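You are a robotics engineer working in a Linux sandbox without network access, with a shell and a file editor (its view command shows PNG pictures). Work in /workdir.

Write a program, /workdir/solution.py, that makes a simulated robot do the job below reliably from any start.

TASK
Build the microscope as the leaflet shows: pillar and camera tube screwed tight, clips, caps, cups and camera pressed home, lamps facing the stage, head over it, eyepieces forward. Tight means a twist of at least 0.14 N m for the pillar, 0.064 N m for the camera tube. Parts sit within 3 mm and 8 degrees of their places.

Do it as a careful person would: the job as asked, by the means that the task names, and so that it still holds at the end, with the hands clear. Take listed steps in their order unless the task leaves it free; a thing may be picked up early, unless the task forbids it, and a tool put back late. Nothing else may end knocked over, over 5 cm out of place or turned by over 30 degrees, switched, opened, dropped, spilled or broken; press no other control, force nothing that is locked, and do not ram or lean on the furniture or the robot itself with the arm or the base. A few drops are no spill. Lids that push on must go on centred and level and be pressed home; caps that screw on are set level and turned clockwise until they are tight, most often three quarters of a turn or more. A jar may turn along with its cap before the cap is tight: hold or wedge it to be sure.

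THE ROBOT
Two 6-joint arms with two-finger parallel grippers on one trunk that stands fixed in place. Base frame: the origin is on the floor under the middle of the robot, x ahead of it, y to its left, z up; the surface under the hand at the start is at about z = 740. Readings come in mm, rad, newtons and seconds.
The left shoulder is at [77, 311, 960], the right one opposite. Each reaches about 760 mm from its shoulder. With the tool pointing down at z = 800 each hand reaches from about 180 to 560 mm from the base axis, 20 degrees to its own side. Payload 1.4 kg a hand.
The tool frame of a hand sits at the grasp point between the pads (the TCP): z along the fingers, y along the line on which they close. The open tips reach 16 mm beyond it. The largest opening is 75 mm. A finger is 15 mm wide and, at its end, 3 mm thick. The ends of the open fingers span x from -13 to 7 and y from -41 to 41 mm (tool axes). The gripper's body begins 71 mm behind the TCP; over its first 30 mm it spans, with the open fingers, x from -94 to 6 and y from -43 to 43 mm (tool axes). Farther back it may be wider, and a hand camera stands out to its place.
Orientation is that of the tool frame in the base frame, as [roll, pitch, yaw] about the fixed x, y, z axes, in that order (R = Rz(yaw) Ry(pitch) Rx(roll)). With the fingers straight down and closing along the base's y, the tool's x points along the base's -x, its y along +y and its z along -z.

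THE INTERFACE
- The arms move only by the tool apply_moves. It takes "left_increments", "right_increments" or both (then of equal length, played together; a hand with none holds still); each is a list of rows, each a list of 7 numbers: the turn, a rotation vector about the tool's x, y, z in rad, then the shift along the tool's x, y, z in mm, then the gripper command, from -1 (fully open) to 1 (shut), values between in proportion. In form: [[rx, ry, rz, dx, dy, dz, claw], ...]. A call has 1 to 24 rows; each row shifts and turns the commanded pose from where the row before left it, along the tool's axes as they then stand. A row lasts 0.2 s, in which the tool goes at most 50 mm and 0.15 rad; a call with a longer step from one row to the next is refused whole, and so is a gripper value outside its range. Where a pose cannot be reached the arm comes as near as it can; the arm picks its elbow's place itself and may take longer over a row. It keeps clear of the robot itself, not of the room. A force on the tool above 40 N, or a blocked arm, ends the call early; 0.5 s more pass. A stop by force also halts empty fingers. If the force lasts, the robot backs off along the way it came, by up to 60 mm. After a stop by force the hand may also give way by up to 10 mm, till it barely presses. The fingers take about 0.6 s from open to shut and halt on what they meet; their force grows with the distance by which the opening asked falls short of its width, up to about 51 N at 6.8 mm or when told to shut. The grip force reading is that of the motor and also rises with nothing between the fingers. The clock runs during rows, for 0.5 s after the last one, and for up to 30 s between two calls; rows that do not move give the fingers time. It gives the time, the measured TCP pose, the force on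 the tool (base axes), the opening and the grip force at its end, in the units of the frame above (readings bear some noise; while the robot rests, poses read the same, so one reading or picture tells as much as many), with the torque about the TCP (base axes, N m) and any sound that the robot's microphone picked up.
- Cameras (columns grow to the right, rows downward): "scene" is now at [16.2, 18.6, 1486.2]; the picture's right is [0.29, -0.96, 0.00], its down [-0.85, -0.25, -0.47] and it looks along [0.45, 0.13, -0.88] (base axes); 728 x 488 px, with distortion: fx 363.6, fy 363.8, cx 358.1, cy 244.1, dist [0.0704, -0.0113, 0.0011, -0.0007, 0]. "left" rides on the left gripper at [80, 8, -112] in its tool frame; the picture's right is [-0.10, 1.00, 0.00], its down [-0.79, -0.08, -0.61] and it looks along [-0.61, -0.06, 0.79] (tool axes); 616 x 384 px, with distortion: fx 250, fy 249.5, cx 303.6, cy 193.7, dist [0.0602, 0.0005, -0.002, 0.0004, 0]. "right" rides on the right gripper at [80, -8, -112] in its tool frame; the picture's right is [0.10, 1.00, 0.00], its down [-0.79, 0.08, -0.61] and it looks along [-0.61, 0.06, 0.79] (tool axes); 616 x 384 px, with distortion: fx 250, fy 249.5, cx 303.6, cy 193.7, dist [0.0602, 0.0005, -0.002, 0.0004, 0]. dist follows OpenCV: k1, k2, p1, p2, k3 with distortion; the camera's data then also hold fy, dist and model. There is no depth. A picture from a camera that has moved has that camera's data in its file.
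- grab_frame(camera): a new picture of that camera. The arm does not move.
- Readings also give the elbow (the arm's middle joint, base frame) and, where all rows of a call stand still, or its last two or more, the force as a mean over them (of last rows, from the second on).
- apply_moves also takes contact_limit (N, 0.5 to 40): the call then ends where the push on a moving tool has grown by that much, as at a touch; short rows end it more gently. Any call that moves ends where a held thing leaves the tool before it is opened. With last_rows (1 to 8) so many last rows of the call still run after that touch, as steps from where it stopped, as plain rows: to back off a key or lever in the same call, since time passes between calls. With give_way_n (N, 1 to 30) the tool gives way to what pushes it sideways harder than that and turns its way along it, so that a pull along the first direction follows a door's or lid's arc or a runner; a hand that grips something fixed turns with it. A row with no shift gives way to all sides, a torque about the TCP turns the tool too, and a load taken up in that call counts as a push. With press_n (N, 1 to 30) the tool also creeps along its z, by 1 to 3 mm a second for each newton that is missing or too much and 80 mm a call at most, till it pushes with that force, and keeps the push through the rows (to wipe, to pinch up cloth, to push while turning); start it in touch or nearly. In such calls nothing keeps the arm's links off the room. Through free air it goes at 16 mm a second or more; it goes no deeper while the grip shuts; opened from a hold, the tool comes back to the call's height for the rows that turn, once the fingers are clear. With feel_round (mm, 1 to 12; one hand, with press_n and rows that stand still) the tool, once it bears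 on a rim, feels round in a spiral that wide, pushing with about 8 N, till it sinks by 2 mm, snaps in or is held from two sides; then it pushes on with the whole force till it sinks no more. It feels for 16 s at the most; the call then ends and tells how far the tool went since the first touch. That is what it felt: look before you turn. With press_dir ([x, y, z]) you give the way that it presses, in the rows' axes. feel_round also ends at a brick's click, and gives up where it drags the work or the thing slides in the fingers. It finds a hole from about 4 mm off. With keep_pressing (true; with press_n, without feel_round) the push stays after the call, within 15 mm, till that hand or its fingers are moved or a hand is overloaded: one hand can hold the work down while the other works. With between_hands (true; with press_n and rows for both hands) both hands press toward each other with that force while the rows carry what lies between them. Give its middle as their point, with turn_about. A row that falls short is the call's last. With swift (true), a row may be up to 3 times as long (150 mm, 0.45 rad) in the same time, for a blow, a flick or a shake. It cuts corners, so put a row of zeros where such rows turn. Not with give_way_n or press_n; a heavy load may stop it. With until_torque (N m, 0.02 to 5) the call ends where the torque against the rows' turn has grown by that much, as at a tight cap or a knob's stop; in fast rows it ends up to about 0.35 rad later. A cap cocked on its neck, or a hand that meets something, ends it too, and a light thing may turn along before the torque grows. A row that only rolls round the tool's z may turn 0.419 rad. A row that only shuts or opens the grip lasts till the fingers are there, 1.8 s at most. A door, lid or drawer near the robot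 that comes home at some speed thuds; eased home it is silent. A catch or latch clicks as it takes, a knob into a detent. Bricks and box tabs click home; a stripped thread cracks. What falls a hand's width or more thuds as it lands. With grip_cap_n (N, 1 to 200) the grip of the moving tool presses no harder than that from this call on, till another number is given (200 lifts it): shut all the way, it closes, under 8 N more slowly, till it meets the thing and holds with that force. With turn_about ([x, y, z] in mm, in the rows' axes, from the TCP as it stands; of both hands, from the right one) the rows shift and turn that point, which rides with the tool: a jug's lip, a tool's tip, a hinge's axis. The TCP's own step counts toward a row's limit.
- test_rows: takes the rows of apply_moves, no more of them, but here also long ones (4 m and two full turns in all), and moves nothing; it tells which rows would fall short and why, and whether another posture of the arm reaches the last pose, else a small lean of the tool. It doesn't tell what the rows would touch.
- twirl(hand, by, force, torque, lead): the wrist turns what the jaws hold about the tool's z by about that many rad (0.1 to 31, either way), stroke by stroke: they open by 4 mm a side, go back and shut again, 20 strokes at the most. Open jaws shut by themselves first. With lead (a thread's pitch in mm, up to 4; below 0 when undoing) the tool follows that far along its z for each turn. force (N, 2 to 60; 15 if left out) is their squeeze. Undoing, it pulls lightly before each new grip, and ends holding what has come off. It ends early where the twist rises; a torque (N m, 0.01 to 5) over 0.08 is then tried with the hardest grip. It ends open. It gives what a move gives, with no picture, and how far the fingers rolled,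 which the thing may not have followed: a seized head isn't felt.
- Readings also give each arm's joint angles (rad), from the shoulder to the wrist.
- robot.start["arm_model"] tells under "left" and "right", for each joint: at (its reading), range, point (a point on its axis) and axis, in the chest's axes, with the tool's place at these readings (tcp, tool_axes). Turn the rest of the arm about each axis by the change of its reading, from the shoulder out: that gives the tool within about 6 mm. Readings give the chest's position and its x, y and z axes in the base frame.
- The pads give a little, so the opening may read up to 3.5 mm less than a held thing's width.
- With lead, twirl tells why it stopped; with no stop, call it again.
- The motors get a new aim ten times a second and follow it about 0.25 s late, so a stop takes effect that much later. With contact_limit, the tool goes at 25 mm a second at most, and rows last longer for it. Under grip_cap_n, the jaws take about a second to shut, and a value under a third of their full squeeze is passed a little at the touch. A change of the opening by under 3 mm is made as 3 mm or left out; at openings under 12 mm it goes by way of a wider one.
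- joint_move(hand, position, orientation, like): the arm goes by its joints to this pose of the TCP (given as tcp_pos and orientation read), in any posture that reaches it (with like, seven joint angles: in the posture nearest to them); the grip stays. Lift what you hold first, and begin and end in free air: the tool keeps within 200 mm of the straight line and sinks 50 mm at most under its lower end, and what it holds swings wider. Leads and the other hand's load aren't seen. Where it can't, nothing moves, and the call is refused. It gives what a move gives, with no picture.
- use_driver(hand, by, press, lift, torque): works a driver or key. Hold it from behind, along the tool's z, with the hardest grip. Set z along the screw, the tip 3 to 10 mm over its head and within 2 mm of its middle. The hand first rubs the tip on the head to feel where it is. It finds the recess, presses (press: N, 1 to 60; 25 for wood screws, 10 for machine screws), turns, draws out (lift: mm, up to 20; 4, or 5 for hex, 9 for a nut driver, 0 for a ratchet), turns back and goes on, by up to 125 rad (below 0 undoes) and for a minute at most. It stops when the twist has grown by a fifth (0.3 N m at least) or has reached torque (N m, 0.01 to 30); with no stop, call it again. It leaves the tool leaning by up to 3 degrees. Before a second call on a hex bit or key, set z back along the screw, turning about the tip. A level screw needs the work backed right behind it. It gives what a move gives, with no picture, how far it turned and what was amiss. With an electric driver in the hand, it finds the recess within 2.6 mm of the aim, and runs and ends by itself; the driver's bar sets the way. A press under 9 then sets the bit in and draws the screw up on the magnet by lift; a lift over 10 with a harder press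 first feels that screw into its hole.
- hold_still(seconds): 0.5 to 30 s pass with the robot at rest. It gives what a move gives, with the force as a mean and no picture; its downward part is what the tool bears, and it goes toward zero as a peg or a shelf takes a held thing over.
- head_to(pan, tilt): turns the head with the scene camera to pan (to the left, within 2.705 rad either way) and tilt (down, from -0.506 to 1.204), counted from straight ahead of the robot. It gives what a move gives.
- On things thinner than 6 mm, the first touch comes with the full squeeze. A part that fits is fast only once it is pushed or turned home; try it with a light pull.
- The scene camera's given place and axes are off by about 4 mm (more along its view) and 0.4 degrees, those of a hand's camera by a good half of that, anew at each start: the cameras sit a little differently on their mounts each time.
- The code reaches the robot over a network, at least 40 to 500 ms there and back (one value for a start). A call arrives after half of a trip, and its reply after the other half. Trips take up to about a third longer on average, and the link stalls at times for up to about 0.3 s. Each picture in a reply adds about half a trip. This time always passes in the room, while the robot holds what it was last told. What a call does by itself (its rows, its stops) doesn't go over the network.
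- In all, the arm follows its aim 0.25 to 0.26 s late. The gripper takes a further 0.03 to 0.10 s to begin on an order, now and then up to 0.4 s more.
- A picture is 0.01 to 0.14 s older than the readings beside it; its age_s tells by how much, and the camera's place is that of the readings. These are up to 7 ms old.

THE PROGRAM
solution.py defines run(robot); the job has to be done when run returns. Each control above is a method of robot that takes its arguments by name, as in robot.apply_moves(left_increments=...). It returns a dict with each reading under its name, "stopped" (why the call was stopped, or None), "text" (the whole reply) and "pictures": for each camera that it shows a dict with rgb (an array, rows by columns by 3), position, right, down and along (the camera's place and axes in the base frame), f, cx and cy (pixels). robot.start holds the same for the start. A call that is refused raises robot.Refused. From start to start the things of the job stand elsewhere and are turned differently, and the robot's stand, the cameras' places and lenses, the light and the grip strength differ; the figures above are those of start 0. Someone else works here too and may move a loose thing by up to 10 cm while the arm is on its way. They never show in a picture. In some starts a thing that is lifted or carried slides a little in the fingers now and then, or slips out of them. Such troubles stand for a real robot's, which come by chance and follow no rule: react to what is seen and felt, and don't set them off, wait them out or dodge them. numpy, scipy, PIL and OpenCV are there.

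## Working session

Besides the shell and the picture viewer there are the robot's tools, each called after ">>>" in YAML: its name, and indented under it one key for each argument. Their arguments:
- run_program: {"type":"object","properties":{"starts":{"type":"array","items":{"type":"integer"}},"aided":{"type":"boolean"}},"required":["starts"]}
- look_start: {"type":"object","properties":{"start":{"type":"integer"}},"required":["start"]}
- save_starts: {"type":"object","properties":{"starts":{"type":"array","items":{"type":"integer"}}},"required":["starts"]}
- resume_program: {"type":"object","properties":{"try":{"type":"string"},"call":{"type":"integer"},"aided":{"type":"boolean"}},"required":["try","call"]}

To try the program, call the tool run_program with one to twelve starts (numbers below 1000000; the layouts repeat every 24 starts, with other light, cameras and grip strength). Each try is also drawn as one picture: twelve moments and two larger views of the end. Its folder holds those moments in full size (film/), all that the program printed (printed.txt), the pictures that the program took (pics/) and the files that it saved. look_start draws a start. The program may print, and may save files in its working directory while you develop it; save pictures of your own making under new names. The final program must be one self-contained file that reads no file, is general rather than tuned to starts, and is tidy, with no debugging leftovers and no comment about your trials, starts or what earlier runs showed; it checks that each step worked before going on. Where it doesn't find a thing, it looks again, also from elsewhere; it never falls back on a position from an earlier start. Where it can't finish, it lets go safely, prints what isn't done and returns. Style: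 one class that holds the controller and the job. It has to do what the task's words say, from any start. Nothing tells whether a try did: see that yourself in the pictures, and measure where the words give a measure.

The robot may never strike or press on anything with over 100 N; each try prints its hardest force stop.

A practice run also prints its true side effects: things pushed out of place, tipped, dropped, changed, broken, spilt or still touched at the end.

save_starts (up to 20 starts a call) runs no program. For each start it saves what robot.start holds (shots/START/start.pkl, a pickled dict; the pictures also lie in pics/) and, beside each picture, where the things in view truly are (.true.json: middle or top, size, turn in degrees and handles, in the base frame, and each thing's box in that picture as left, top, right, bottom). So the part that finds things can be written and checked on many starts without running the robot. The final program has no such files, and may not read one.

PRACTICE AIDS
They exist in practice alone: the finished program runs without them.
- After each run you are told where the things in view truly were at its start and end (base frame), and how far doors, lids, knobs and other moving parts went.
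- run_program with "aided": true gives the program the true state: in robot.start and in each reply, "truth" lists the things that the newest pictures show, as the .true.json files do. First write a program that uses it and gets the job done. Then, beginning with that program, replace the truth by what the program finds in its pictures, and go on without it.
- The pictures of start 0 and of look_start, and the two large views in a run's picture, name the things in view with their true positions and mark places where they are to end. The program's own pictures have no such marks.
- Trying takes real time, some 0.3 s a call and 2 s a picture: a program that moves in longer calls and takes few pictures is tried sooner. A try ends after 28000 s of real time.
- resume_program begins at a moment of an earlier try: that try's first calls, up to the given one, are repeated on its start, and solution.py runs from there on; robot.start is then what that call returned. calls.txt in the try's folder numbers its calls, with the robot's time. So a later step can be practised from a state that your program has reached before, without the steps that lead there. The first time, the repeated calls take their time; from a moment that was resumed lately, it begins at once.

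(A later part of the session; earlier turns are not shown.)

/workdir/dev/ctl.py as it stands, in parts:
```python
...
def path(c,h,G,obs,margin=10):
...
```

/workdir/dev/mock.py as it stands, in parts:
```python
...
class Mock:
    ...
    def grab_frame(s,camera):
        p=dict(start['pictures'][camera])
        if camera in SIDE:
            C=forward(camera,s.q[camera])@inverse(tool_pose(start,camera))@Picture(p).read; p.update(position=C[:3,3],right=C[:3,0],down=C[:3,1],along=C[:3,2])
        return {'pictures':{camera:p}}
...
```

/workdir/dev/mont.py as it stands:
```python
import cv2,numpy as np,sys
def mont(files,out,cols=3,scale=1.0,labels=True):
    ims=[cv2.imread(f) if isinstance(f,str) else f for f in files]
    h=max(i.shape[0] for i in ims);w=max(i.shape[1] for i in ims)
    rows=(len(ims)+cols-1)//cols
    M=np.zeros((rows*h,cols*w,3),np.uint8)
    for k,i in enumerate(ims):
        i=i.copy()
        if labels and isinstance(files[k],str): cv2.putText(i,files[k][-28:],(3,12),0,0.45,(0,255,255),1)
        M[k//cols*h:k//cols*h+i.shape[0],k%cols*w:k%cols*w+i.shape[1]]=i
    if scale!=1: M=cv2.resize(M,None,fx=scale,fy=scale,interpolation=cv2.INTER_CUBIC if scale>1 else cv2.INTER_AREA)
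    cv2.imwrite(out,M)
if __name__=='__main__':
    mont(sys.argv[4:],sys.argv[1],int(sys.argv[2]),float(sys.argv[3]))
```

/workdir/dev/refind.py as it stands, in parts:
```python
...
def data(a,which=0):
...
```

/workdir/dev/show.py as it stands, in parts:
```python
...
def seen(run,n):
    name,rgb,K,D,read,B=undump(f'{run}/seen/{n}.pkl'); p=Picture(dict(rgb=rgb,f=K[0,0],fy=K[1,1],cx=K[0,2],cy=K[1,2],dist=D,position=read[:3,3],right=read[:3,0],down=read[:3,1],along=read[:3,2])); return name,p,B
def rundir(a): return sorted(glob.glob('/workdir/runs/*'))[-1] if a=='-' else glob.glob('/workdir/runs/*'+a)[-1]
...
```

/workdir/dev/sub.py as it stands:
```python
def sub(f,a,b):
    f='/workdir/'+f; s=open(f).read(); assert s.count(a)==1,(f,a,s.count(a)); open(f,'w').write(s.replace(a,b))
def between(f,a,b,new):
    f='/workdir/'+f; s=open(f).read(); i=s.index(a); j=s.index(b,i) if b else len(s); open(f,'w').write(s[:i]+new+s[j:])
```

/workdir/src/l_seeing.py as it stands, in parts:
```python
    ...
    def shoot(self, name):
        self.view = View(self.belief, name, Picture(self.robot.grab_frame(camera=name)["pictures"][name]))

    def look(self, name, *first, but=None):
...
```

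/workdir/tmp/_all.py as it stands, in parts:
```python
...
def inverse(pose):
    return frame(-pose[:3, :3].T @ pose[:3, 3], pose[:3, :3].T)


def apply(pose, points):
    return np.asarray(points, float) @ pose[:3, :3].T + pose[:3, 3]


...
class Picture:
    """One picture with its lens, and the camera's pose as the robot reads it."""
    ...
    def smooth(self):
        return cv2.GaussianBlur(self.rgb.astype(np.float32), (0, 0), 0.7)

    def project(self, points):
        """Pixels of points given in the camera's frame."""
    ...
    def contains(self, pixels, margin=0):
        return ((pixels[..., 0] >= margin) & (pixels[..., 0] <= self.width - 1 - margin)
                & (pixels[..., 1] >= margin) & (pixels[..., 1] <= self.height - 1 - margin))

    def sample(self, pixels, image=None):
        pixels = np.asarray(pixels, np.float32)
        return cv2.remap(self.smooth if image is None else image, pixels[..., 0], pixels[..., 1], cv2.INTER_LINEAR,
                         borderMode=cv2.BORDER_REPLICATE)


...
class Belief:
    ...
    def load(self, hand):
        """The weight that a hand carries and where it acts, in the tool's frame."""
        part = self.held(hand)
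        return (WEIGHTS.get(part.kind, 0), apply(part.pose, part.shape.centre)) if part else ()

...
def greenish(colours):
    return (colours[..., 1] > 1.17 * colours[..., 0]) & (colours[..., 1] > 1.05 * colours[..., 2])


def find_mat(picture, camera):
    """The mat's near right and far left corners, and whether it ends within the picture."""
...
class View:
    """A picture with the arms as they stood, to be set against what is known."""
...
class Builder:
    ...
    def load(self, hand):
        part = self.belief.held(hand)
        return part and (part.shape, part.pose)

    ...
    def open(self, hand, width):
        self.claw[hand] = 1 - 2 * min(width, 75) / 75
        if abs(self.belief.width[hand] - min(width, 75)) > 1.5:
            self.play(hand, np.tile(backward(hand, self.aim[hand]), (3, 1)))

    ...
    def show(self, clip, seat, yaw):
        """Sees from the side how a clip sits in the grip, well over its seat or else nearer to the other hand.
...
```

View /workdir/tmp/m.png

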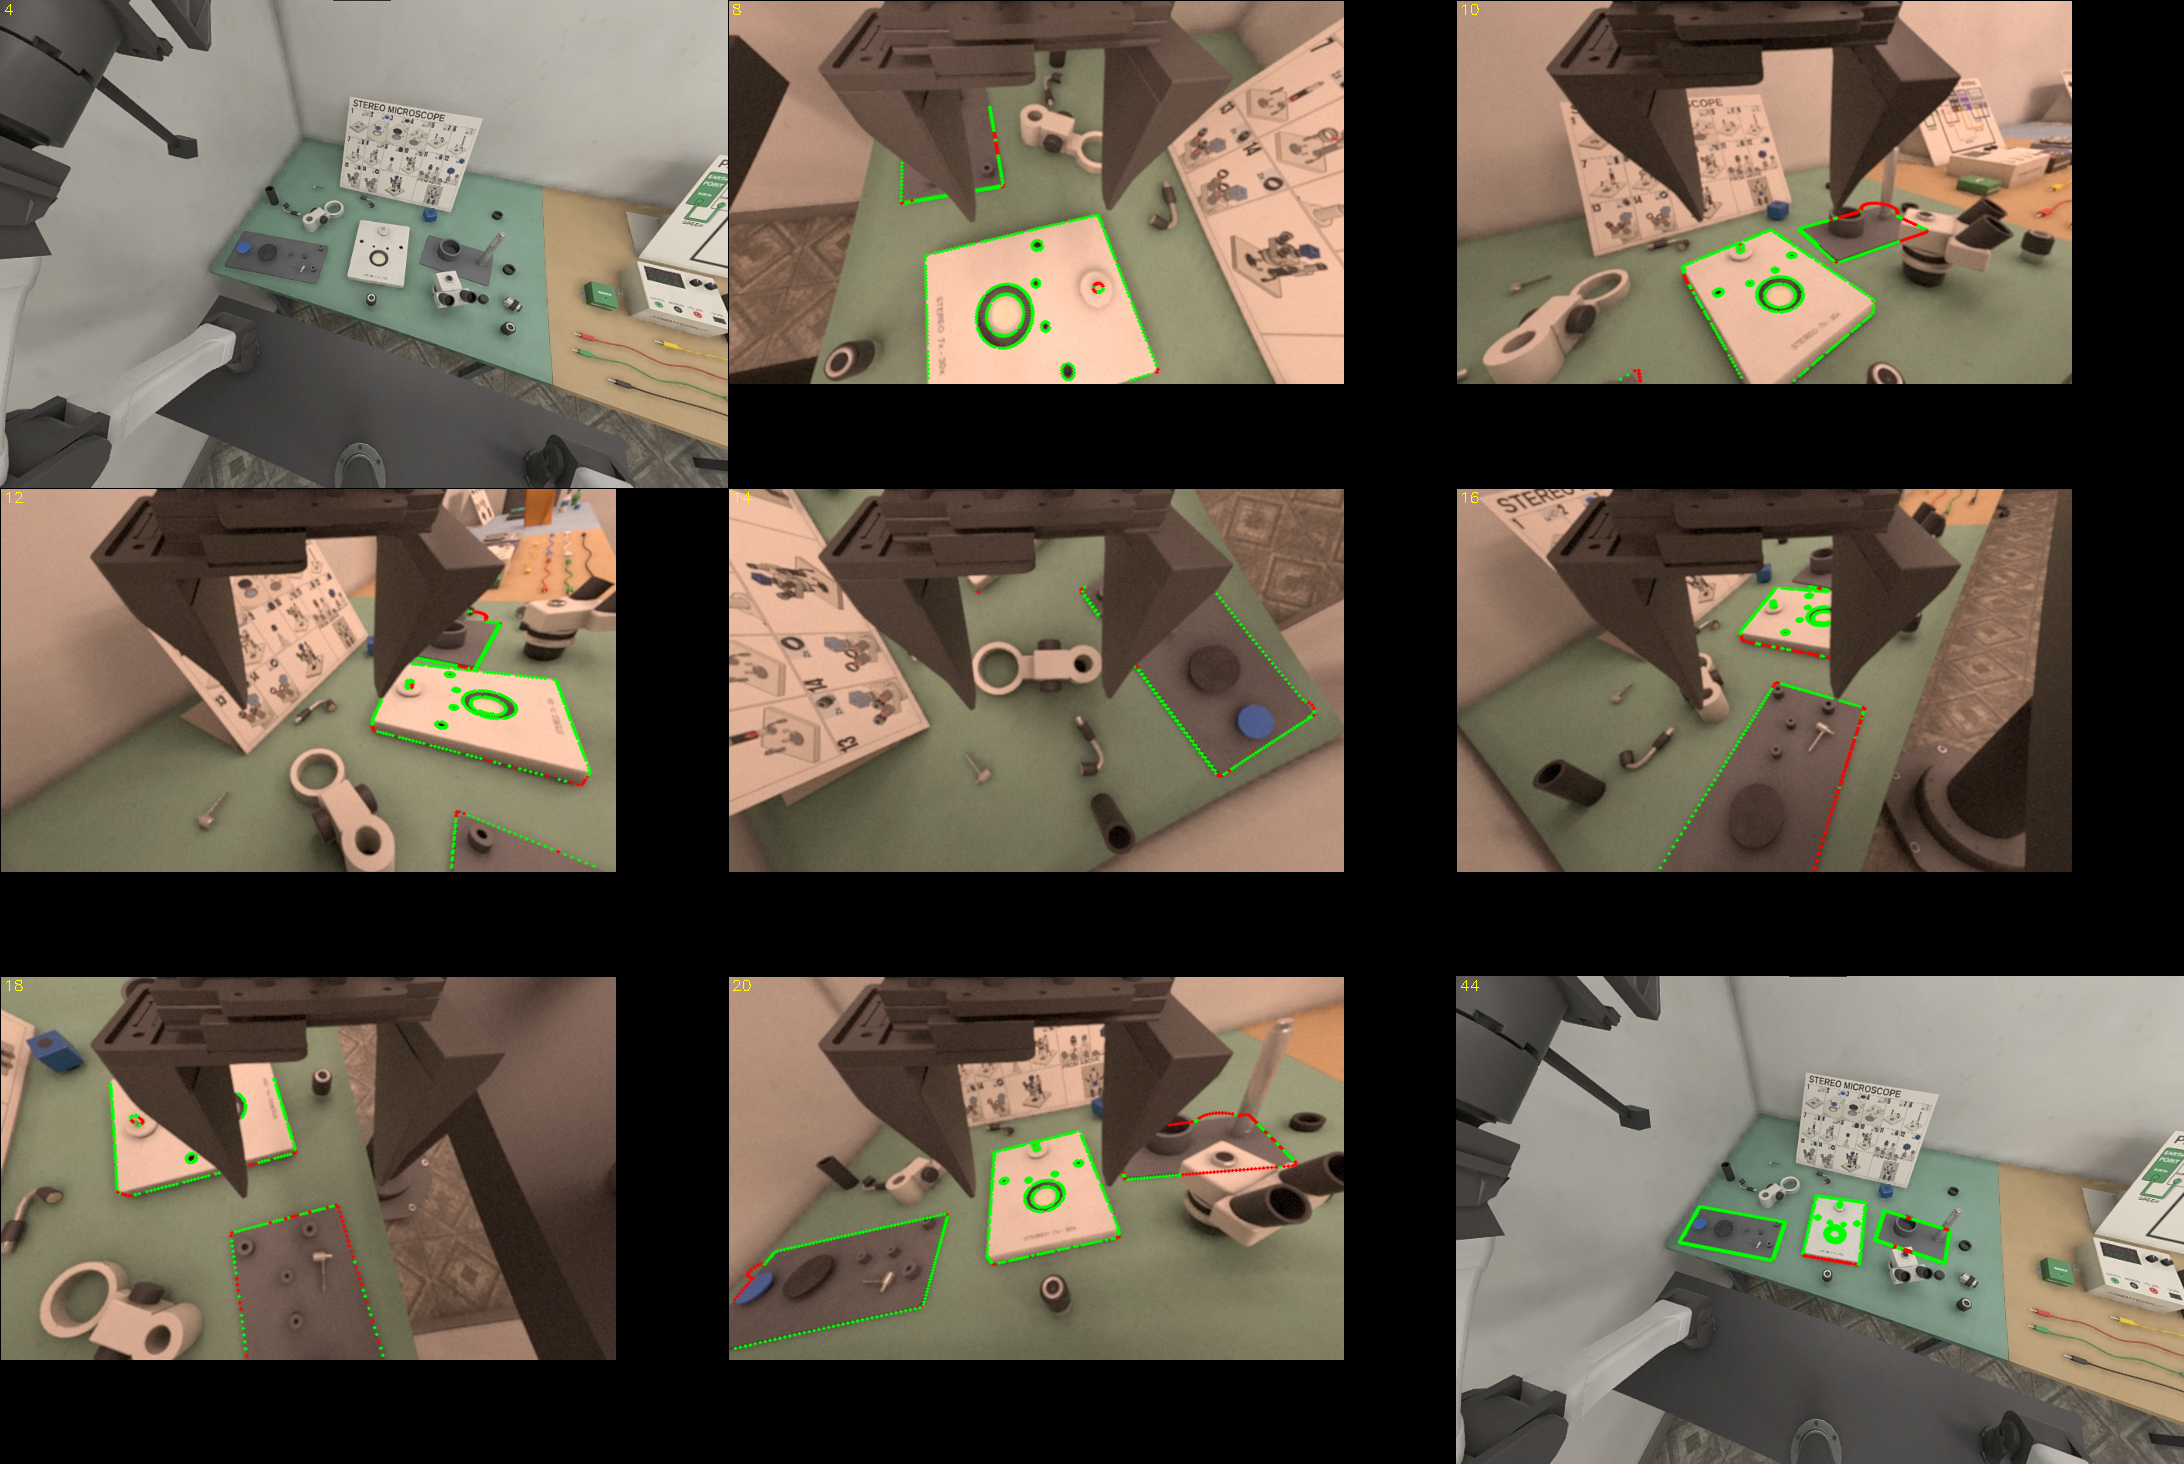

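```bash
cd /workdir; ls shots | sort -n | tr '\n' ' '; ls shots/1 shots/1/pics; cat src/d_picture.py | head -80; grep -n "green" src/*.py | grep -v i_finder
```

```text
0 1 2 3 4 5 6 7 8 9 10 11 12 13 14 15 16 17 18 19 20 21 22 23 shots/1:
pics
start.pkl

shots/1/pics:
000_left.json
000_left.png
000_left.true.json
000_right.json
000_right.png
000_right.true.json
000_scene.json
000_scene.png
000_scene.true.json
# ---------------------------------------------------------------- pictures and the edges in them

TABLE = 740.0


class Picture:
    """One picture with its lens, and the camera's pose as the robot reads it."""

    def __init__(self, data):
        self.rgb = np.asarray(data["rgb"])
        self.height, self.width = self.rgb.shape[:2]
        self.lens = np.array([[data["f"], 0, data["cx"]], [0, data["fy"], data["cy"]], [0, 0, 1.0]])
        self.distortion = np.array(data["dist"], float)
        self.read = frame(data["position"], square(np.column_stack([data["right"], data["down"], data["along"]])))

    @property
    @functools.lru_cache(maxsize=4)
    def smooth(self):
        return cv2.GaussianBlur(self.rgb.astype(np.float32), (0, 0), 0.7)

    def project(self, points):
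        """Pixels of points given in the camera's frame."""
        depth = np.maximum(points[..., 2], 1e-3)
        x, y = np.clip(points[..., 0] / depth, -2.2, 2.2), np.clip(points[..., 1] / depth, -2.2, 2.2)
        k1, k2, p1, p2, _ = self.distortion
        r2 = x * x + y * y
        scale = 1 + (k1 + k2 * np.minimum(r2, 3.5)) * np.minimum(r2, 3.5)
        return np.stack([self.lens[0, 0] * (x * scale + 2 * p1 * x * y + p2 * (r2 + 2 * x * x)) + self.lens[0, 2],
                         self.lens[1, 1] * (y * scale + p1 * (r2 + 2 * y * y) + 2 * p2 * x * y) + self.lens[1, 2]], -1)

    def rays(self, pixels):
        """Unit rays through pixels, in the camera's frame."""
        flat = cv2.undistortPointsIter(np.asarray(pixels, float).reshape(-1, 1, 2), self.lens, self.distortion,
                                       None, None, (cv2.TERM_CRITERIA_COUNT, 12, 0)).reshape(-1, 2)
        return unit(np.column_stack([flat, np.ones(len(flat))]))

    def contains(self, pixels, margin=0):
        return ((pixels[..., 0] >= margin) & (pixels[..., 0] <= self.width - 1 - margin)
                & (pixels[..., 1] >= margin) & (pixels[..., 1] <= self.height - 1 - margin))

    def sample(self, pixels, image=None):
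        pixels = np.asarray(pixels, np.float32)
        return cv2.remap(self.smooth if image is None else image, pixels[..., 0], pixels[..., 1], cv2.INTER_LINEAR,
                         borderMode=cv2.BORDER_REPLICATE)


def cast(scene, camera, rays):
    """Depth, material and owner (index into the scene, -1 for the table) along rays of a camera."""
    rays = rays @ camera[:3, :3].T
    depth = np.where(rays[:, 2] < -1e-3, (TABLE - 6 - camera[2, 3]) / np.minimum(rays[:, 2], -1e-3), 1e5)
    material, owner = np.where(depth < 1500, MAT, NOTHING), np.full(len(rays), -1)
    for index, (shape, pose) in enumerate(scene):
        far, kind = shape.cast((camera[:3, 3] - pose[:3, 3]) @ pose[:3, :3], rays @ pose[:3, :3])
        nearer = far < depth
        depth[nearer], material[nearer], owner[nearer] = far[nearer], kind[nearer], index
    return depth, material, owner


class Edges:
    """The visible edges of one thing of a scene, and the picture's contrast across each of them."""

    STEP = 0.5

    def __init__(self, picture, camera, scene, index, most=360):
        shape, pose = scene[index]
        self.picture = picture
        seen = inverse(camera) @ pose
        points, directions, exists = shape.outline(inverse(seen)[:3, 3])
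        inside = apply(seen, points)
        pixels = picture.project(inside)
        tangents = picture.project(inside + 0.2 * directions @ seen[:3, :3].T) - pixels
        sight = np.linalg.norm(tangents, axis=1) * inside[:, 2] / (0.2 * picture.lens[0, 0])
        ids = np.flatnonzero(exists & (inside[:, 2] > 20) & picture.contains(pixels, 3) & (sight > 0.25))
        ids = ids[np.linspace(0, len(ids) - 1, min(len(ids), 3 * most)).astype(int)]
        self.count = 0
        if not len(ids):
            return
        far = np.linalg.norm(inside[ids], axis=1)
        ids = ids[cast(scene, camera, inside[ids] / far[:, None])[0] > far - 1.2]
        if not len(ids):
src/d_picture.py:113:        green = (change @ [-0.75, 0.65, 0.1]) * ((after == MAT).astype(float) - (before == MAT))[:, None]
src/d_picture.py:115:        shiny = np.where(on_mat, np.maximum(2.0 * green + 0.45 * np.abs(grey), 0),
src/f_belief.py:42:        self.read, self.width, self.mounts, self.greens, self.mat, self.floor = {}, {}, {}, {}, None, TABLE
```

>>> save_starts:
  starts: [1008,1009,1010,1011,1012,1013,1014,1015,1016,1017,1018,1019,1020,1021,1022,1023,1024,1025,1026,1027]

```text
shots/1008: start.pkl, pics/000_scene.true.json, pics/000_right.true.json, pics/000_left.true.json
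shots/1009: start.pkl, pics/000_scene.true.json, pics/000_right.true.json, pics/000_left.true.json
shots/1010: start.pkl, pics/000_scene.true.json, pics/000_right.true.json, pics/000_left.true.json
shots/1011: start.pkl, pics/000_scene.true.json, pics/000_right.true.json, pics/000_left.true.json
shots/1012: start.pkl, pics/000_scene.true.json, pics/000_right.true.json, pics/000_left.true.json
shots/1013: start.pkl, pics/000_scene.true.json, pics/000_right.true.json, pics/000_left.true.json
shots/1014: start.pkl, pics/000_scene.true.json, pics/000_right.true.json, pics/000_left.true.json
shots/1015: start.pkl, pics/000_scene.true.json, pics/000_right.true.json, pics/000_left.true.json
shots/1016: start.pkl, pics/000_scene.true.json, pics/000_right.true.json, pics/000_left.true.json
shots/1017: start.pkl, pics/000_scene.true.json, pics/000_right.true.json, pics/000_left.true.json
shots/1018: start.pkl, pics/000_scene.true.json, pics/000_right.true.json, pics/000_left.true.json
shots/1019: start.pkl, pics/000_scene.true.json, pics/000_right.true.json, pics/000_left.true.json
shots/1020: start.pkl, pics/000_scene.true.json, pics/000_right.true.json, pics/000_left.true.json
shots/1021: start.pkl, pics/000_scene.true.json, pics/000_right.true.json, pics/000_left.true.json
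shots/1022: start.pkl, pics/000_scene.true.json, pics/000_right.true.json, pics/000_left.true.json
shots/1023: start.pkl, pics/000_scene.true.json, pics/000_right.true.json, pics/000_left.true.json
shots/1024: start.pkl, pics/000_scene.true.json, pics/000_right.true.json, pics/000_left.true.json
shots/1025: start.pkl, pics/000_scene.true.json, pics/000_right.true.json, pics/000_left.true.json
shots/1026: start.pkl, pics/000_scene.true.json, pics/000_right.true.json, pics/000_left.true.json
shots/1027: start.pkl, pics/000_scene.true.json, pics/000_right.true.json, pics/000_left.true.json
```

>>> save_starts:
  starts: [1028,1029,1030,1031,1032,1033,1034,1035,1036,1037,1038,1039,1040,1041,1042,1043,1044,1045,1046,1047]

```text
shots/1028: start.pkl, pics/000_scene.true.json, pics/000_right.true.json, pics/000_left.true.json
shots/1029: start.pkl, pics/000_scene.true.json, pics/000_right.true.json, pics/000_left.true.json
shots/1030: start.pkl, pics/000_scene.true.json, pics/000_right.true.json, pics/000_left.true.json
shots/1031: start.pkl, pics/000_scene.true.json, pics/000_right.true.json, pics/000_left.true.json
shots/1032: start.pkl, pics/000_scene.true.json, pics/000_right.true.json, pics/000_left.true.json
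shots/1033: start.pkl, pics/000_scene.true.json, pics/000_right.true.json, pics/000_left.true.json
shots/1034: start.pkl, pics/000_scene.true.json, pics/000_right.true.json, pics/000_left.true.json
shots/1035: start.pkl, pics/000_scene.true.json, pics/000_right.true.json, pics/000_left.true.json
shots/1036: start.pkl, pics/000_scene.true.json, pics/000_right.true.json, pics/000_left.true.json
shots/1037: start.pkl, pics/000_scene.true.json, pics/000_right.true.json, pics/000_left.true.json
shots/1038: start.pkl, pics/000_scene.true.json, pics/000_right.true.json, pics/000_left.true.json
shots/1039: start.pkl, pics/000_scene.true.json, pics/000_right.true.json, pics/000_left.true.json
shots/1040: start.pkl, pics/000_scene.true.json, pics/000_right.true.json, pics/000_left.true.json
shots/1041: start.pkl, pics/000_scene.true.json, pics/000_right.true.json, pics/000_left.true.json
shots/1042: start.pkl, pics/000_scene.true.json, pics/000_right.true.json, pics/000_left.true.json
shots/1043: start.pkl, pics/000_scene.true.json, pics/000_right.true.json, pics/000_left.true.json
shots/1044: start.pkl, pics/000_scene.true.json, pics/000_right.true.json, pics/000_left.true.json
shots/1045: start.pkl, pics/000_scene.true.json, pics/000_right.true.json, pics/000_left.true.json
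shots/1046: start.pkl, pics/000_scene.true.json, pics/000_right.true.json, pics/000_left.true.json
shots/1047: start.pkl, pics/000_scene.true.json, pics/000_right.true.json, pics/000_left.true.json
```

```bash
cd /workdir/dev; cat lib.py | head -30; cat > t80.py <<'EOF'
from lib import *
import pickle,glob
rows=[];ims=[]
for d in sorted(glob.glob('/workdir/shots/*'),key=lambda s:int(s.split('/')[-1])):
    s=pickle.load(open(d+'/start.pkl','rb')); out=[]
    for n in ('scene','left','right'):
        p=Picture(s['pictures'][n])
        if n=='scene': g=greenish(p.smooth); m,whole=find_mat(p,p.read); mat=m
        pts=np.mgrid[mat[0,0]+10:mat[1,0]-250:8,mat[0,1]+10:mat[1,1]-10:8,740:741].reshape(3,-1).T
        ins=apply(inverse(p.read),pts); px=p.project(ins); ok=p.contains(px,3)&(ins[:,2]>20)
        if n!='scene': ok&=px[:,1]<150
        if ok.sum()<50: out.append('   -          '); continue
        c=p.sample(px[None,ok])[0]; r=c[:,1]/(c[:,0]+1); c=c[r>np.quantile(r,0.5)]; c=np.median(c,0)
        out.append('%3d %.2f %.2f'%(c[1],c[1]/c[0],c[1]/c[2]))
    p=Picture(s['pictures']['scene']); a=p.smooth.reshape(-1,3)+3
    print(d.split('/')[-1],' | '.join(out),np.round(mat).astype(int).ravel(),whole,'grey %.2f %.2f'%(np.median(a[:,1]/a[:,0]),np.median(a[:,1]/a[:,2])))
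EOF
python t80.py
```

```text
import glob,pickle,json,sys,time
_src=''.join(open(f).read() for f in sorted(glob.glob('/workdir/src/[a-z]_*.py')))
open('/workdir/tmp/_all.py','w').write(_src)
exec(compile(_src,'/workdir/tmp/_all.py','exec'))
np.set_printoptions(precision=2,suppress=True,linewidth=200)
from mont import mont
def overlay(pic,camera,scene,idx=None,zoom=3,box=None,flip=True,size=None,alledges=False):
    pts=[]
    for i in (range(len(scene)) if idx is None else idx):
        if alledges:
            sh,po=scene[i]; seen=inverse(camera)@po; p,_,ex=sh.outline(inverse(seen)[:3,3]); p=apply(seen,p[ex]); p=p[p[:,2]>15]
            if len(p):
                far=np.linalg.norm(p,axis=1); p=p[cast(scene,camera,p/far[:,None])[0]>far-1.2]; pts+=[(u,(0,255,255)) for u in pic.project(p)]
            continue
        e=Edges(pic,camera,scene,i)
        if e.count:
            e.measure(3)
            t,w=e.match(np.zeros(e.count),0.9)
            pts+=[(u,(0,255,0) if k>0.5*w0 else (0,0,255)) for u,k,w0 in zip(e.pixels,w,e.weight)]
    if box=='auto':
        P=np.array([u for u,_ in pts]) if pts else np.array([[0,0],[615,383.]]); c=(P.min(0)+P.max(0))/2; r=(P.max(0)-P.min(0)).max()/2+12
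        box=(c[0]-r,c[1]-r,c[0]+r,c[1]+r); zoom=(size or 400)/(2*r)
    if box is None: box=(0,0,pic.width,pic.height)
    W,H=int(round((box[2]-box[0])*zoom)),int(round((box[3]-box[1])*zoom))
    M=np.array([[-zoom,0,zoom*box[2]],[0,-zoom,zoom*box[3]]],float) if flip else np.array([[zoom,0,-zoom*box[0]],[0,zoom,-zoom*box[1]]],float)
    im=cv2.warpAffine(pic.rgb[...,::-1],M,(W,H),flags=cv2.INTER_CUBIC); im=(255*(im/255.)**0.75).astype(np.uint8)
    for u,c in pts:
        v=M[:,:2]@u+M[:,2]; cv2.circle(im,(int(v[0]*16),int(v[1]*16)),18,c,-1,cv2.LINE_AA,4)
    return im
def truth_pose(t,shape):
0 127 1.30 1.19 | 123 1.37 1.15 | 126 1.31 1.17 [ 192 -332  876  638] True grey 0.99 1.06
1 113 1.29 1.19 | 104 1.32 1.17 | 142 1.28 1.20 [ 187 -429  882  545] True grey 0.97 1.06
2 123 1.30 1.22 | 122 1.34 1.13 | 130 1.39 1.15 [ 194 -492  897  487] True grey 0.98 1.08
3 108 1.30 1.19 | 110 1.35 1.16 | 125 1.40 1.11 [ 192 -434  711  541] True grey 0.98 1.07
4 124 1.30 1.19 | 124 1.33 1.17 | 126 1.36 1.17 [ 290 -504  655  476] True grey 0.98 1.07
5 126 1.34 1.16 | 119 1.38 1.13 | 134 1.32 1.21 [ 293 -111 1001  640] True grey 1.00 1.04
6 131 1.33 1.17 | 107 1.33 1.16 | 118 1.34 1.17 [ 239 -434  774  550] True grey 1.00 1.05
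7 126 1.37 1.11 | 129 1.43 1.10 | 124 1.44 1.10 [ 241 -490  715  489] True grey 1.03 0.99
8 135 1.41 1.11 | 141 1.34 1.13 | 175 1.35 1.14 [ 287 -335  770  642] True grey 1.05 1.00
9 120 1.36 1.19 |  85 1.27 1.21 | 124 1.33 1.19 [ 197 -385  885  579] True grey 1.02 1.07
10 158 1.31 1.20 | 122 1.22 1.22 | 126 1.35 1.16 [ 250 -478  953  496] True grey 0.99 1.07
11  97 1.31 1.19 | 145 1.32 1.22 | 131 1.31 1.16 [ 251 -428  956  539] True grey 0.98 1.07
12 168 1.31 1.15 | 129 1.36 1.15 | 125 1.33 1.18 [ 245 -380  946  517] True grey 1.00 1.04
13 113 1.39 1.15 | 124 1.41 1.07 | 152 1.33 1.17 [ 243 -332  940  637] True grey 1.03 1.02
14 115 1.31 1.22 | 103 1.28 1.12 | 151 1.28 1.19 [ 245 -431  957  546] True grey 0.98 1.08
15 134 1.32 1.17 | 157 1.24 1.23 | 133 1.31 1.17 [ 236 -331  937  644] True grey 0.99 1.05
16 131 1.34 1.18 | 141 1.37 1.17 | 159 1.32 1.19 [ 285 -442  998  534] True grey 1.01 1.06
17 114 1.41 1.17 | 125 1.34 1.20 | 164 1.32 1.19 [ 243 -347  962  645] True grey 1.05 1.04
18 143 1.33 1.20 | 152 1.30 1.19 | 145 1.34 1.14 [ 244 -344  955  640] True grey 1.00 1.07
19 117 1.42 1.10 | 109 1.38 1.12 | 108 1.42 1.10 [ 238 -339  936  632] True grey 1.06 0.99
20 113 1.37 1.11 | 127 1.33 1.14 | 112 1.37 1.14 [ 191 -486  878  486] True grey 1.03 1.01
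21 112 1.32 1.17 | 110 1.32 1.14 | 116 1.26 1.20 [ 192 -448  672  532] True grey 0.99 1.06
22 111 1.35 1.17 | 116 1.35 1.10 | 138 1.41 1.14 [ 248 -424  950  544] True grey 1.01 1.05
23 134 1.33 1.15 | 139 1.34 1.17 | 147 1.34 1.17 [ 240 -289  938  677] True grey 1.00 1.03
1008 108 1.46 1.12 | 109 1.31 1.15 | 130 1.32 1.16 [ 198 -337  901  641] True grey 1.09 1.01
1009 123 1.29 1.16 | 113 1.32 1.17 | 135 1.32 1.15 [ 201 -432  898  531] True grey 0.98 1.04
1010 116 1.41 1.11 | 126 1.38 1.12 | 146 1.35 1.14 [ 191 -488  893  481] True grey 1.06 1.00
1011 114 1.32 1.17 |  95 1.37 1.18 | 101 1.32 1.17 [ 181 -432  678  538] True grey 1.00 1.04
1012 121 1.37 1.09 | 132 1.34 1.11 | 117 1.43 1.14 [ 287 -485  948  486] True grey 1.04 0.99
1013 135 1.27 1.20 | 152 1.31 1.19 | 128 1.35 1.16 [ 300 -135  772  389] True grey 0.95 1.07
1014 130 1.33 1.16 | 119 1.28 1.18 | 118 1.30 1.18 [ 239 -436  749  544] True grey 1.00 1.04
1015 139 1.29 1.19 | 145 1.17 1.28 | 137 1.29 1.22 [ 247 -484  721  488] True grey 0.98 1.06
1016 133 1.28 1.22 | 133 1.29 1.19 | 133 1.37 1.17 [ 285 -332  977  401] True grey 0.96 1.09
1017 115 1.32 1.16 | 105 1.36 1.12 | 126 1.42 1.10 [ 195 -396  890  576] True grey 1.00 1.04
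1018 112 1.40 1.14 | 131 1.33 1.13 | 117 1.38 1.16 [ 236 -471  928  492] True grey 1.05 1.02
1019 126 1.36 1.12 | 116 1.33 1.17 | 139 1.33 1.17 [ 250 -431  946  532] True grey 1.04 1.02
1020 129 1.37 1.12 | 133 1.33 1.09 | 146 1.41 1.12 [ 250 -391  961  586] True grey 1.02 1.00
1021 138 1.35 1.18 | 118 1.32 1.19 | 143 1.31 1.20 [ 245 -323  950  650] True grey 1.01 1.05
1022 124 1.29 1.19 | 125 1.40 1.12 | 129 1.33 1.16 [ 241 -439  781  534] True grey 0.97 1.06
1023 134 1.35 1.15 | 120 1.34 1.15 | 135 1.34 1.16 [ 238 -331  941  638] True grey 1.02 1.04
1024 131 1.33 1.13 | 122 1.35 1.17 | 148 1.41 1.15 [ 297 -428 1008  550] True grey 1.00 1.02
1025 152 1.36 1.13 | 144 1.33 1.16 | 142 1.35 1.13 [ 248 -338  963  651] True grey 1.02 1.01
1026 137 1.44 1.13 | 140 1.30 1.20 | 128 1.36 1.18 [ 241 -344  950  631] True grey 1.08 1.02
1027 129 1.36 1.15 | 133 1.36 1.16 | 126 1.26 1.18 [ 238 -337  730  625] True grey 1.02 1.03
1028 130 1.31 1.15 | 130 1.32 1.14 | 157 1.36 1.14 [ 187 -475  779  501] True grey 0.99 1.03
1029 122 1.35 1.14 | 123 1.34 1.11 | 104 1.33 1.15 [ 199 -442  716  467] True grey 1.01 1.02
1030 131 1.32 1.19 | 129 1.31 1.15 | 112 1.28 1.22 [ 240 -433  940  541] True grey 1.00 1.06
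1031 123 1.32 1.14 | 125 1.38 1.16 | 114 1.36 1.17 [ 244 -286  941  544] True grey 1.00 1.02
1032 122 1.45 1.12 | 122 1.40 1.14 | 129 1.37 1.14 [ 196 -343  891  630] True grey 1.08 1.01
1033 114 1.30 1.20 | 106 1.36 1.14 | 125 1.30 1.18 [ 195 -440  898  544] True grey 0.98 1.07
1034 113 1.32 1.17 | 109 1.32 1.13 | 119 1.38 1.16 [ 200 -484  902  492] True grey 0.99 1.05
1035 104 1.33 1.15 |  83 1.40 1.19 | 126 1.32 1.16 [ 196 -446  800  531] True grey 1.01 1.02
1036 136 1.25 1.19 | 105 1.29 1.15 | 135 1.37 1.14 [ 300 -483  792  487] True grey 0.94 1.07
1037 139 1.28 1.20 | 121 1.36 1.19 | 146 1.28 1.19 [ 289 -333  991  631] True grey 0.96 1.08
1038 124 1.33 1.17 | 108 1.47 1.10 | 138 1.34 1.16 [ 242 -436  916  539] True grey 1.00 1.05
1039 129 1.32 1.19 | 136 1.33 1.16 | 128 1.31 1.18 [ 243 -492  711  478] True grey 1.00 1.07
1040 106 1.31 1.19 | 124 1.32 1.20 | 125 1.35 1.19 [ 285 -342  979  632] True grey 0.97 1.06
1041 131 1.30 1.21 | 104 1.33 1.15 | 126 1.34 1.17 [ 199 -385  893  579] True grey 0.98 1.09
1042 113 1.33 1.18 | 123 1.28 1.20 | 133 1.34 1.16 [ 244 -487  953  502] True grey 1.00 1.06
1043 120 1.32 1.21 | 126 1.31 1.18 | 114 1.27 1.24 [ 244 -436  946  540] True grey 1.00 1.08
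1044 138 1.43 1.13 | 120 1.38 1.17 | 124 1.36 1.18 [ 241 -391  948  509] True grey 1.07 1.01
1045 124 1.29 1.21 | 122 1.27 1.19 | 158 1.29 1.17 [ 249 -330  953  644] True grey 0.98 1.08
1046 120 1.30 1.18 |  99 1.26 1.18 | 118 1.34 1.15 [ 242 -432  938  542] True grey 0.98 1.06
1047 111 1.32 1.18 | 115 1.30 1.17 | 114 1.39 1.14 [ 239 -335  799  639] True grey 0.99 1.06
```

```bash
cd /workdir/dev; sed -n 95,135p ../src/d_picture.py; grep -n "\.rgb\|smooth" ../src/*.py | cut -c1-150; cat > t81.py <<'EOF'
from show import *
def neutral(p,n):
    a=(p.smooth if n=='scene' else p.smooth[-55:-5,200:420])[::2,::2].reshape(-1,3)+1
    return np.median(a[:,1]),np.median(a[:,1]/a[:,0]),np.median(a[:,1]/a[:,2])
for run in sorted(glob.glob('/workdir/runs/04[45]*')):
    ns=sorted(int(os.path.basename(f)[:-4]) for f in glob.glob(run+'/seen/*.pkl')); ns=ns[2:12]+ns[12::25]
    R={'scene':[],'left':[],'right':[]}
    for n in ns:
        name,p,B=seen(run,n); g,r,b=neutral(p,name)
        a=p.smooth[::3,::3]*[r,1,b]; m=greenish(a)
        if m.sum()>300: c=np.median(a[m],0); R[name].append((g,r,b,c[1]/c[0],c[1]/c[2]))
    print(run[-8:],' | '.join('%3d %.2f %.2f > %.2f+-%.3f %.2f+-%.3f'%(*np.median(v,0)[:4],np.std(v,0)[3],np.median(v,0)[4],np.std(v,0)[4]) if v else '-' for v in R.values()))
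EOF
python t81.py
```

```text
        self.ids, self.count = ids[keep], len(keep)
        self.points, self.pixels, self.normals = points[self.ids], pixels[self.ids], normals[keep]
        self.shiny = ((before == METAL) | (after == METAL))[keep] & ((before != BLACK) & (after != BLACK))[keep]
        self.weight = np.where(self.shiny, 0.5, 1.0)
        self.contrast, self.before, self.after = contrast[keep], before[keep], after[keep]

    def measure(self, reach):
        """Samples the picture across each edge, so many pixels to both sides."""
        self.reach, contrast, before, after = reach, self.contrast, self.before, self.after
        self.offsets = np.arange(-self.reach, self.reach + 0.01, self.STEP)
        steps = np.arange(-self.reach - 1, self.reach + 1.01, self.STEP)
        line = self.pixels[:, None] + steps[None, :, None] * self.normals[:, None]
        sideways = self.normals[:, None, ::-1] * [0.8, -0.8]
        colours = (self.picture.sample(line + sideways) + self.picture.sample(line - sideways)) / 2
        change = colours[:, 4:] - colours[:, :-4]
        level = (colours[:, 4:] + colours[:, :-4]).mean(2) / 2
        response = np.einsum("nsc,nc->ns", change, unit(contrast))
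        grey = change.sum(2) / math.sqrt(3)
        green = (change @ [-0.75, 0.65, 0.1]) * ((after == MAT).astype(float) - (before == MAT))[:, None]
        on_mat = ((after == MAT) | (before == MAT))[:, None]
        shiny = np.where(on_mat, np.maximum(2.0 * green + 0.45 * np.abs(grey), 0),
                         0.8 * np.where(((before == WHITE) | (after == WHITE))[:, None], response, np.abs(grey)))
        response = np.where(self.shiny[:, None], shiny, response) * self.picture.contains(line[:, 2:-2])
        clearness = np.maximum(response, 0) / (0.25 * level + 25)
        self.strength = np.clip((clearness - 0.1) / 0.45, 0, 1)
        left, middle, right = response[:, :-2], response[:, 1:-1], response[:, 2:]
        peak = (middle > left) & (middle >= right)
        self.peaks = self.offsets[1:-1] + self.STEP * np.clip((right - left) / np.maximum(
            2 * (2 * middle - left - right), 1e-9), -0.5, 0.5)
        self.belief = peak * self.strength[:, 1:-1] * (0.6 + 0.4 * np.minimum(clearness[:, 1:-1] / 2, 1))

    def score(self, moves):
        """How well the edges fit when each is moved along its normal; one row of moves per guess."""
        columns = np.rint((moves + self.reach) / self.STEP).astype(int)
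        found = self.strength[np.arange(self.count), np.clip(columns, 0, len(self.offsets) - 1)]
        return (found * (np.abs(moves) <= self.reach)) @ self.weight / self.weight.sum()

    def match(self, moves, spread):
        """For each edge, where the picture has it and how sure that is, given that it is expected at moves."""
        likely = self.belief * np.exp(-0.5 * ((self.peaks - moves[:, None]) / spread) ** 2)
        total = likely.sum(1)
../src/d_picture.py:10:        self.rgb = np.asarray(data["rgb"])
../src/d_picture.py:11:        self.height, self.width = self.rgb.shape[:2]
../src/d_picture.py:18:    def smooth(self):
../src/d_picture.py:19:        return cv2.GaussianBlur(self.rgb.astype(np.float32), (0, 0), 0.7)
../src/d_picture.py:43:        return cv2.remap(self.smooth if image is None else image, pixels[..., 0], pixels[..., 1], cv2.INTER_LINEAR,
../src/i_finder.py:35:    _, labels, sizes, _ = cv2.connectedComponentsWithStats(greenish(picture.smooth).astype(np.uint8))
../src/i_finder.py:44:    green = greenish(picture.smooth)
../src/i_finder.py:45:    white = (picture.smooth.min(2) > np.median(picture.smooth[green, 1])) & ~green
../src/i_finder.py:60:        green = greenish(picture.smooth[::4, ::4])
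../src/i_finder.py:62:            belief.greens[name] = np.median(picture.smooth[::4, ::4][green], 0) if green.any() else COLOURS[MAT]
../src/i_finder.py:70:        tint = tints(cv2.undistort(picture.smooth, picture.lens, picture.distortion), self.green)
start148 139 1.01 1.05 > 1.33+-0.009 1.13+-0.009 |  36 0.96 1.09 > 1.34+-0.031 1.12+-0.024 |  45 0.99 1.05 > 1.33+-0.019 1.13+-0.026
start149 151 0.98 1.06 > 1.34+-0.004 1.13+-0.003 |  37 0.99 1.05 > 1.33+-0.021 1.13+-0.016 |  45 0.97 1.04 > 1.35+-0.014 1.13+-0.020
start152 135 1.05 1.01 > 1.35+-0.002 1.12+-0.005 |  34 1.03 1.01 > 1.32+-0.020 1.14+-0.012 |  34 1.02 1.02 > 1.33+-0.038 1.12+-0.014
start153 132 1.02 1.02 > 1.34+-0.001 1.13+-0.005 |  34 0.99 1.02 > 1.34+-0.010 1.15+-0.008 |  37 1.03 1.03 > 1.31+-0.030 1.13+-0.021
start154 138 0.98 1.07 > 1.33+-0.000 1.12+-0.000 |  22 1.02 1.01 > 1.33+-0.037 1.13+-0.020 |  36 0.96 1.09 > 1.34+-0.021 1.11+-0.027
start155 125 0.97 1.06 > 1.34+-0.003 1.13+-0.003 |  30 0.98 1.05 > 1.33+-0.022 1.13+-0.017 |  45 0.97 1.09 > 1.34+-0.024 1.11+-0.023
start158 145 0.99 1.04 > 1.32+-0.009 1.12+-0.006 |  32 0.98 1.02 > 1.34+-0.026 1.14+-0.019 |  40 1.02 1.08 > 1.33+-0.031 1.10+-0.016
start159 141 1.00 1.06 > 1.34+-0.000 1.13+-0.000 |  40 1.07 1.02 > 1.31+-0.034 1.14+-0.017 |  49 0.94 1.08 > 1.34+-0.047 1.14+-0.146
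start163 131 1.06 1.00 > 1.34+-0.004 1.12+-0.003 |  31 0.98 1.02 > 1.34+-0.016 1.14+-0.015 |  38 1.04 1.00 > 1.33+-0.029 1.13+-0.023
start164 128 0.95 1.08 > 1.33+-0.006 1.13+-0.001 |  46 0.97 1.05 > 1.33+-0.010 1.14+-0.016 |  39 0.99 1.18 > 1.33+-0.045 1.11+-0.112
start165 133 1.03 1.05 > 1.34+-0.002 1.12+-0.003 |  38 1.02 0.99 > 1.33+-0.029 1.14+-0.016 |  41 0.92 1.13 > 1.34+-0.034 1.09+-0.029
start166 121 0.97 1.08 > 1.33+-0.001 1.13+-0.002 |  35 1.07 0.96 > 1.31+-0.025 1.15+-0.011 |  40 1.15 0.97 > 1.32+-0.040 1.15+-0.020
start168 139 0.99 1.08 > 1.34+-0.001 1.12+-0.002 |  36 0.99 1.06 > 1.33+-0.039 1.13+-0.027 |  49 1.00 1.10 > 1.33+-0.024 1.11+-0.024
start169 - |  35 1.13 0.97 > 1.30+-0.026 1.15+-0.010 |  37 1.03 1.02 > 1.33+-0.016 1.13+-0.019
start170 135 1.01 1.06 > 1.33+-0.000 1.13+-0.000 |  40 0.94 1.10 > 1.33+-0.008 1.12+-0.014 |  39 0.99 1.05 > 1.34+-0.017 1.14+-0.018
start171 144 0.99 1.07 > 1.34+-0.000 1.14+-0.000 |  30 0.99 1.04 > 1.32+-0.028 1.14+-0.022 |  43 0.99 1.07 > 1.33+-0.018 1.13+-0.019
start173 170 1.09 0.99 > 1.31+-0.005 1.10+-0.002 |  33 1.05 0.99 > 1.31+-0.033 1.14+-0.014 |  47 1.05 0.99 > 1.31+-0.009 1.14+-0.007
start174 134 1.01 1.05 > 1.34+-0.004 1.12+-0.002 |  28 1.04 1.02 > 1.33+-0.024 1.13+-0.018 |  35 1.07 1.05 > 1.30+-0.028 1.12+-0.028
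start175 146 1.04 1.02 > 1.34+-0.003 1.12+-0.007 |  32 1.04 1.03 > 1.32+-0.042 1.13+-0.027 |  37 0.99 1.05 > 1.34+-0.020 1.13+-0.022
start180 126 0.97 1.08 > 1.34+-0.002 1.13+-0.001 |  31 0.70 1.29 > 1.39+-0.035 1.08+-0.018 |  44 0.96 1.06 > 1.34+-0.020 1.13+-0.012
start181 130 1.00 1.06 > 1.33+-0.004 1.13+-0.004 |  40 0.95 1.07 > 1.33+-0.031 1.13+-0.022 |  33 0.99 1.06 > 1.33+-0.038 1.12+-0.023
start184 151 1.00 1.08 > 1.34+-0.009 1.13+-0.018 |  34 0.98 1.08 > 1.35+-0.020 1.14+-0.017 |  42 0.99 1.05 > 1.34+-0.009 1.14+-0.023
start185 146 0.98 1.05 > 1.32+-0.001 1.13+-0.000 |  30 1.00 1.05 > 1.33+-0.029 1.14+-0.022 |  41 0.98 1.07 > 1.33+-0.040 1.12+-0.024
start186 134 0.98 1.08 > 1.33+-0.002 1.13+-0.003 |  37 0.98 1.06 > 1.33+-0.013 1.14+-0.012 |  44 0.99 1.06 > 1.33+-0.085 1.13+-0.199
```

```bash
cd /workdir/dev; sed -n 30,50p ../src/f_belief.py; grep -n "Picture(" ../src/*.py *.py | cut -c1-140 | grep -v "^t[0-9]"; grep -n "seen/" -B3 -A3 harness.py | cut -c1-200; python - <<'EOF'
from sub import *
sub('src/d_picture.py','''    """One picture with its lens, and the camera's pose as the robot reads it."""

    def __init__(self, data):
        self.rgb = np.asarray(data["rgb"])
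''','''    """One picture with its lens, its camera's white balance, and the camera's pose as the robot reads it."""

    def __init__(self, data, balance):
        self.rgb, self.balance = np.asarray(data["rgb"]), balance
''')
sub('src/d_picture.py','''cv2.GaussianBlur(self.rgb.astype(np.float32), (0, 0), 0.7)''','''cv2.GaussianBlur(np.minimum(self.rgb * self.balance, 255 * self.balance.min()), (0, 0), 0.7)''')
sub('src/d_picture.py','''TABLE = 740.0

''','''TABLE = 740.0


def white_balance(name, rgb):
    """The gains that undo a camera's colour cast, by what is grey: most of the room, or the body of its own gripper."""
    grey = np.reshape(rgb if name == "scene" else np.asarray(rgb)[-55:-5, 200:420], (-1, 3)) + 2.0
    return np.float32(np.median(grey[:, 1:2] / grey, axis=0) * [1, 1, 0.95])

''')
sub('src/l_seeing.py','''        self.view = View(self.belief, name, Picture(self.robot.grab_frame(camera=name)["pictures"][name]))
''','''        data, balances = self.robot.grab_frame(camera=name)["pictures"][name], self.belief.balances
        if name not in balances:
            balances[name] = white_balance(name, data["rgb"])
        self.view = View(self.belief, name, Picture(data, balances[name]))
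''')
sub('dev/show.py','''along=read[:3,2])); return name,p,B''','''along=read[:3,2]),B.__dict__.setdefault('balances',{}).get(name,np.ones(3,np.float32))); return name,p,B''')
EOF
```

```text
    @property
    def lost(self):
        return self.holder is None and self.pose[2, 3] < 0


class Belief:
    """One Kalman filter over the errors of the arms and the cameras and the poses of all things."""

    def __init__(self):
        self.things, self.errors = [Thing(kind) for kind in KIT], np.concatenate([ARM_ERRORS, ARM_ERRORS, np.zeros(6)])
        self.covariance = np.diag(np.concatenate([ARM_SPREAD, ARM_SPREAD, SCENE_SPREAD, np.zeros(6 * len(KIT))]) ** 2)
        self.read, self.width, self.mounts, self.greens, self.mat, self.floor = {}, {}, {}, {}, None, TABLE
        self.failed = []
        self.way, self.push = ({hand: np.zeros(6) for hand in SIDE} for _ in range(2))

    def span(self, owner, part=slice(0, 6)):
        first = FIRST[owner] if isinstance(owner, str) else FIRST["things"] + 6 * self.things.index(owner)
        return slice(first + part.start, first + part.stop)

    def take_reading(self, hand, joints, width):
../src/l_seeing.py:4:        self.view = View(self.belief, name, Picture(self.robot.grab_frame(camera=name)["pictures"][name]))
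final.py:2128:        self.view = View(self.belief, name, Picture(self.robot.grab_frame(camera=name)["pictures"][name]))
lib.py:59:    B=Belief(); pic=Picture([e for e in pickle.load(open(surveys()[s]+'/log.pkl','rb')) if 'pic' in e][0]['pic']); m=mat_of(pic,pi
lib.py:76:    B=Belief(); pic=Picture([e for e in pickle.load(open(surveys()[s]+'/log.pkl','rb')) if 'pic' in e][0]['pic']); B.mat=find_mat(
mock.py:30:            C=forward(camera,s.q[camera])@inverse(tool_pose(start,camera))@Picture(p).read; p.update(position=C[:3,3],right=C[:3,
show.py:8:    name,rgb,K,D,read,B=undump(f'{run}/seen/{n}.pkl'); p=Picture(dict(rgb=rgb,f=K[0,0],fy=K[1,1],cx=K[0,2],cy=K[1,2],dist=D,positi
survey_run.py:43:        return Picture(r['pictures'][c])
47-        finally:
48-            p=s.view.picture
49-            if a and s.robot.truth: s.against(a[-1] if a[-1].holder is not None or a[0].holder is None else a[0])
50:            dump((s.view.name,p.rgb,p.lens,p.distortion,p.read,s.belief),'seen/%d.pkl'%n)
51-            if AIDED: TRUTH[n]=s.things()
52-    def miss(s,t,T):
53-        B=s.belief; m=P.apply(B.pose(t),t.shape.middle); c=[x for x in T if NAMES.get(x['name'])==t.kind]
```

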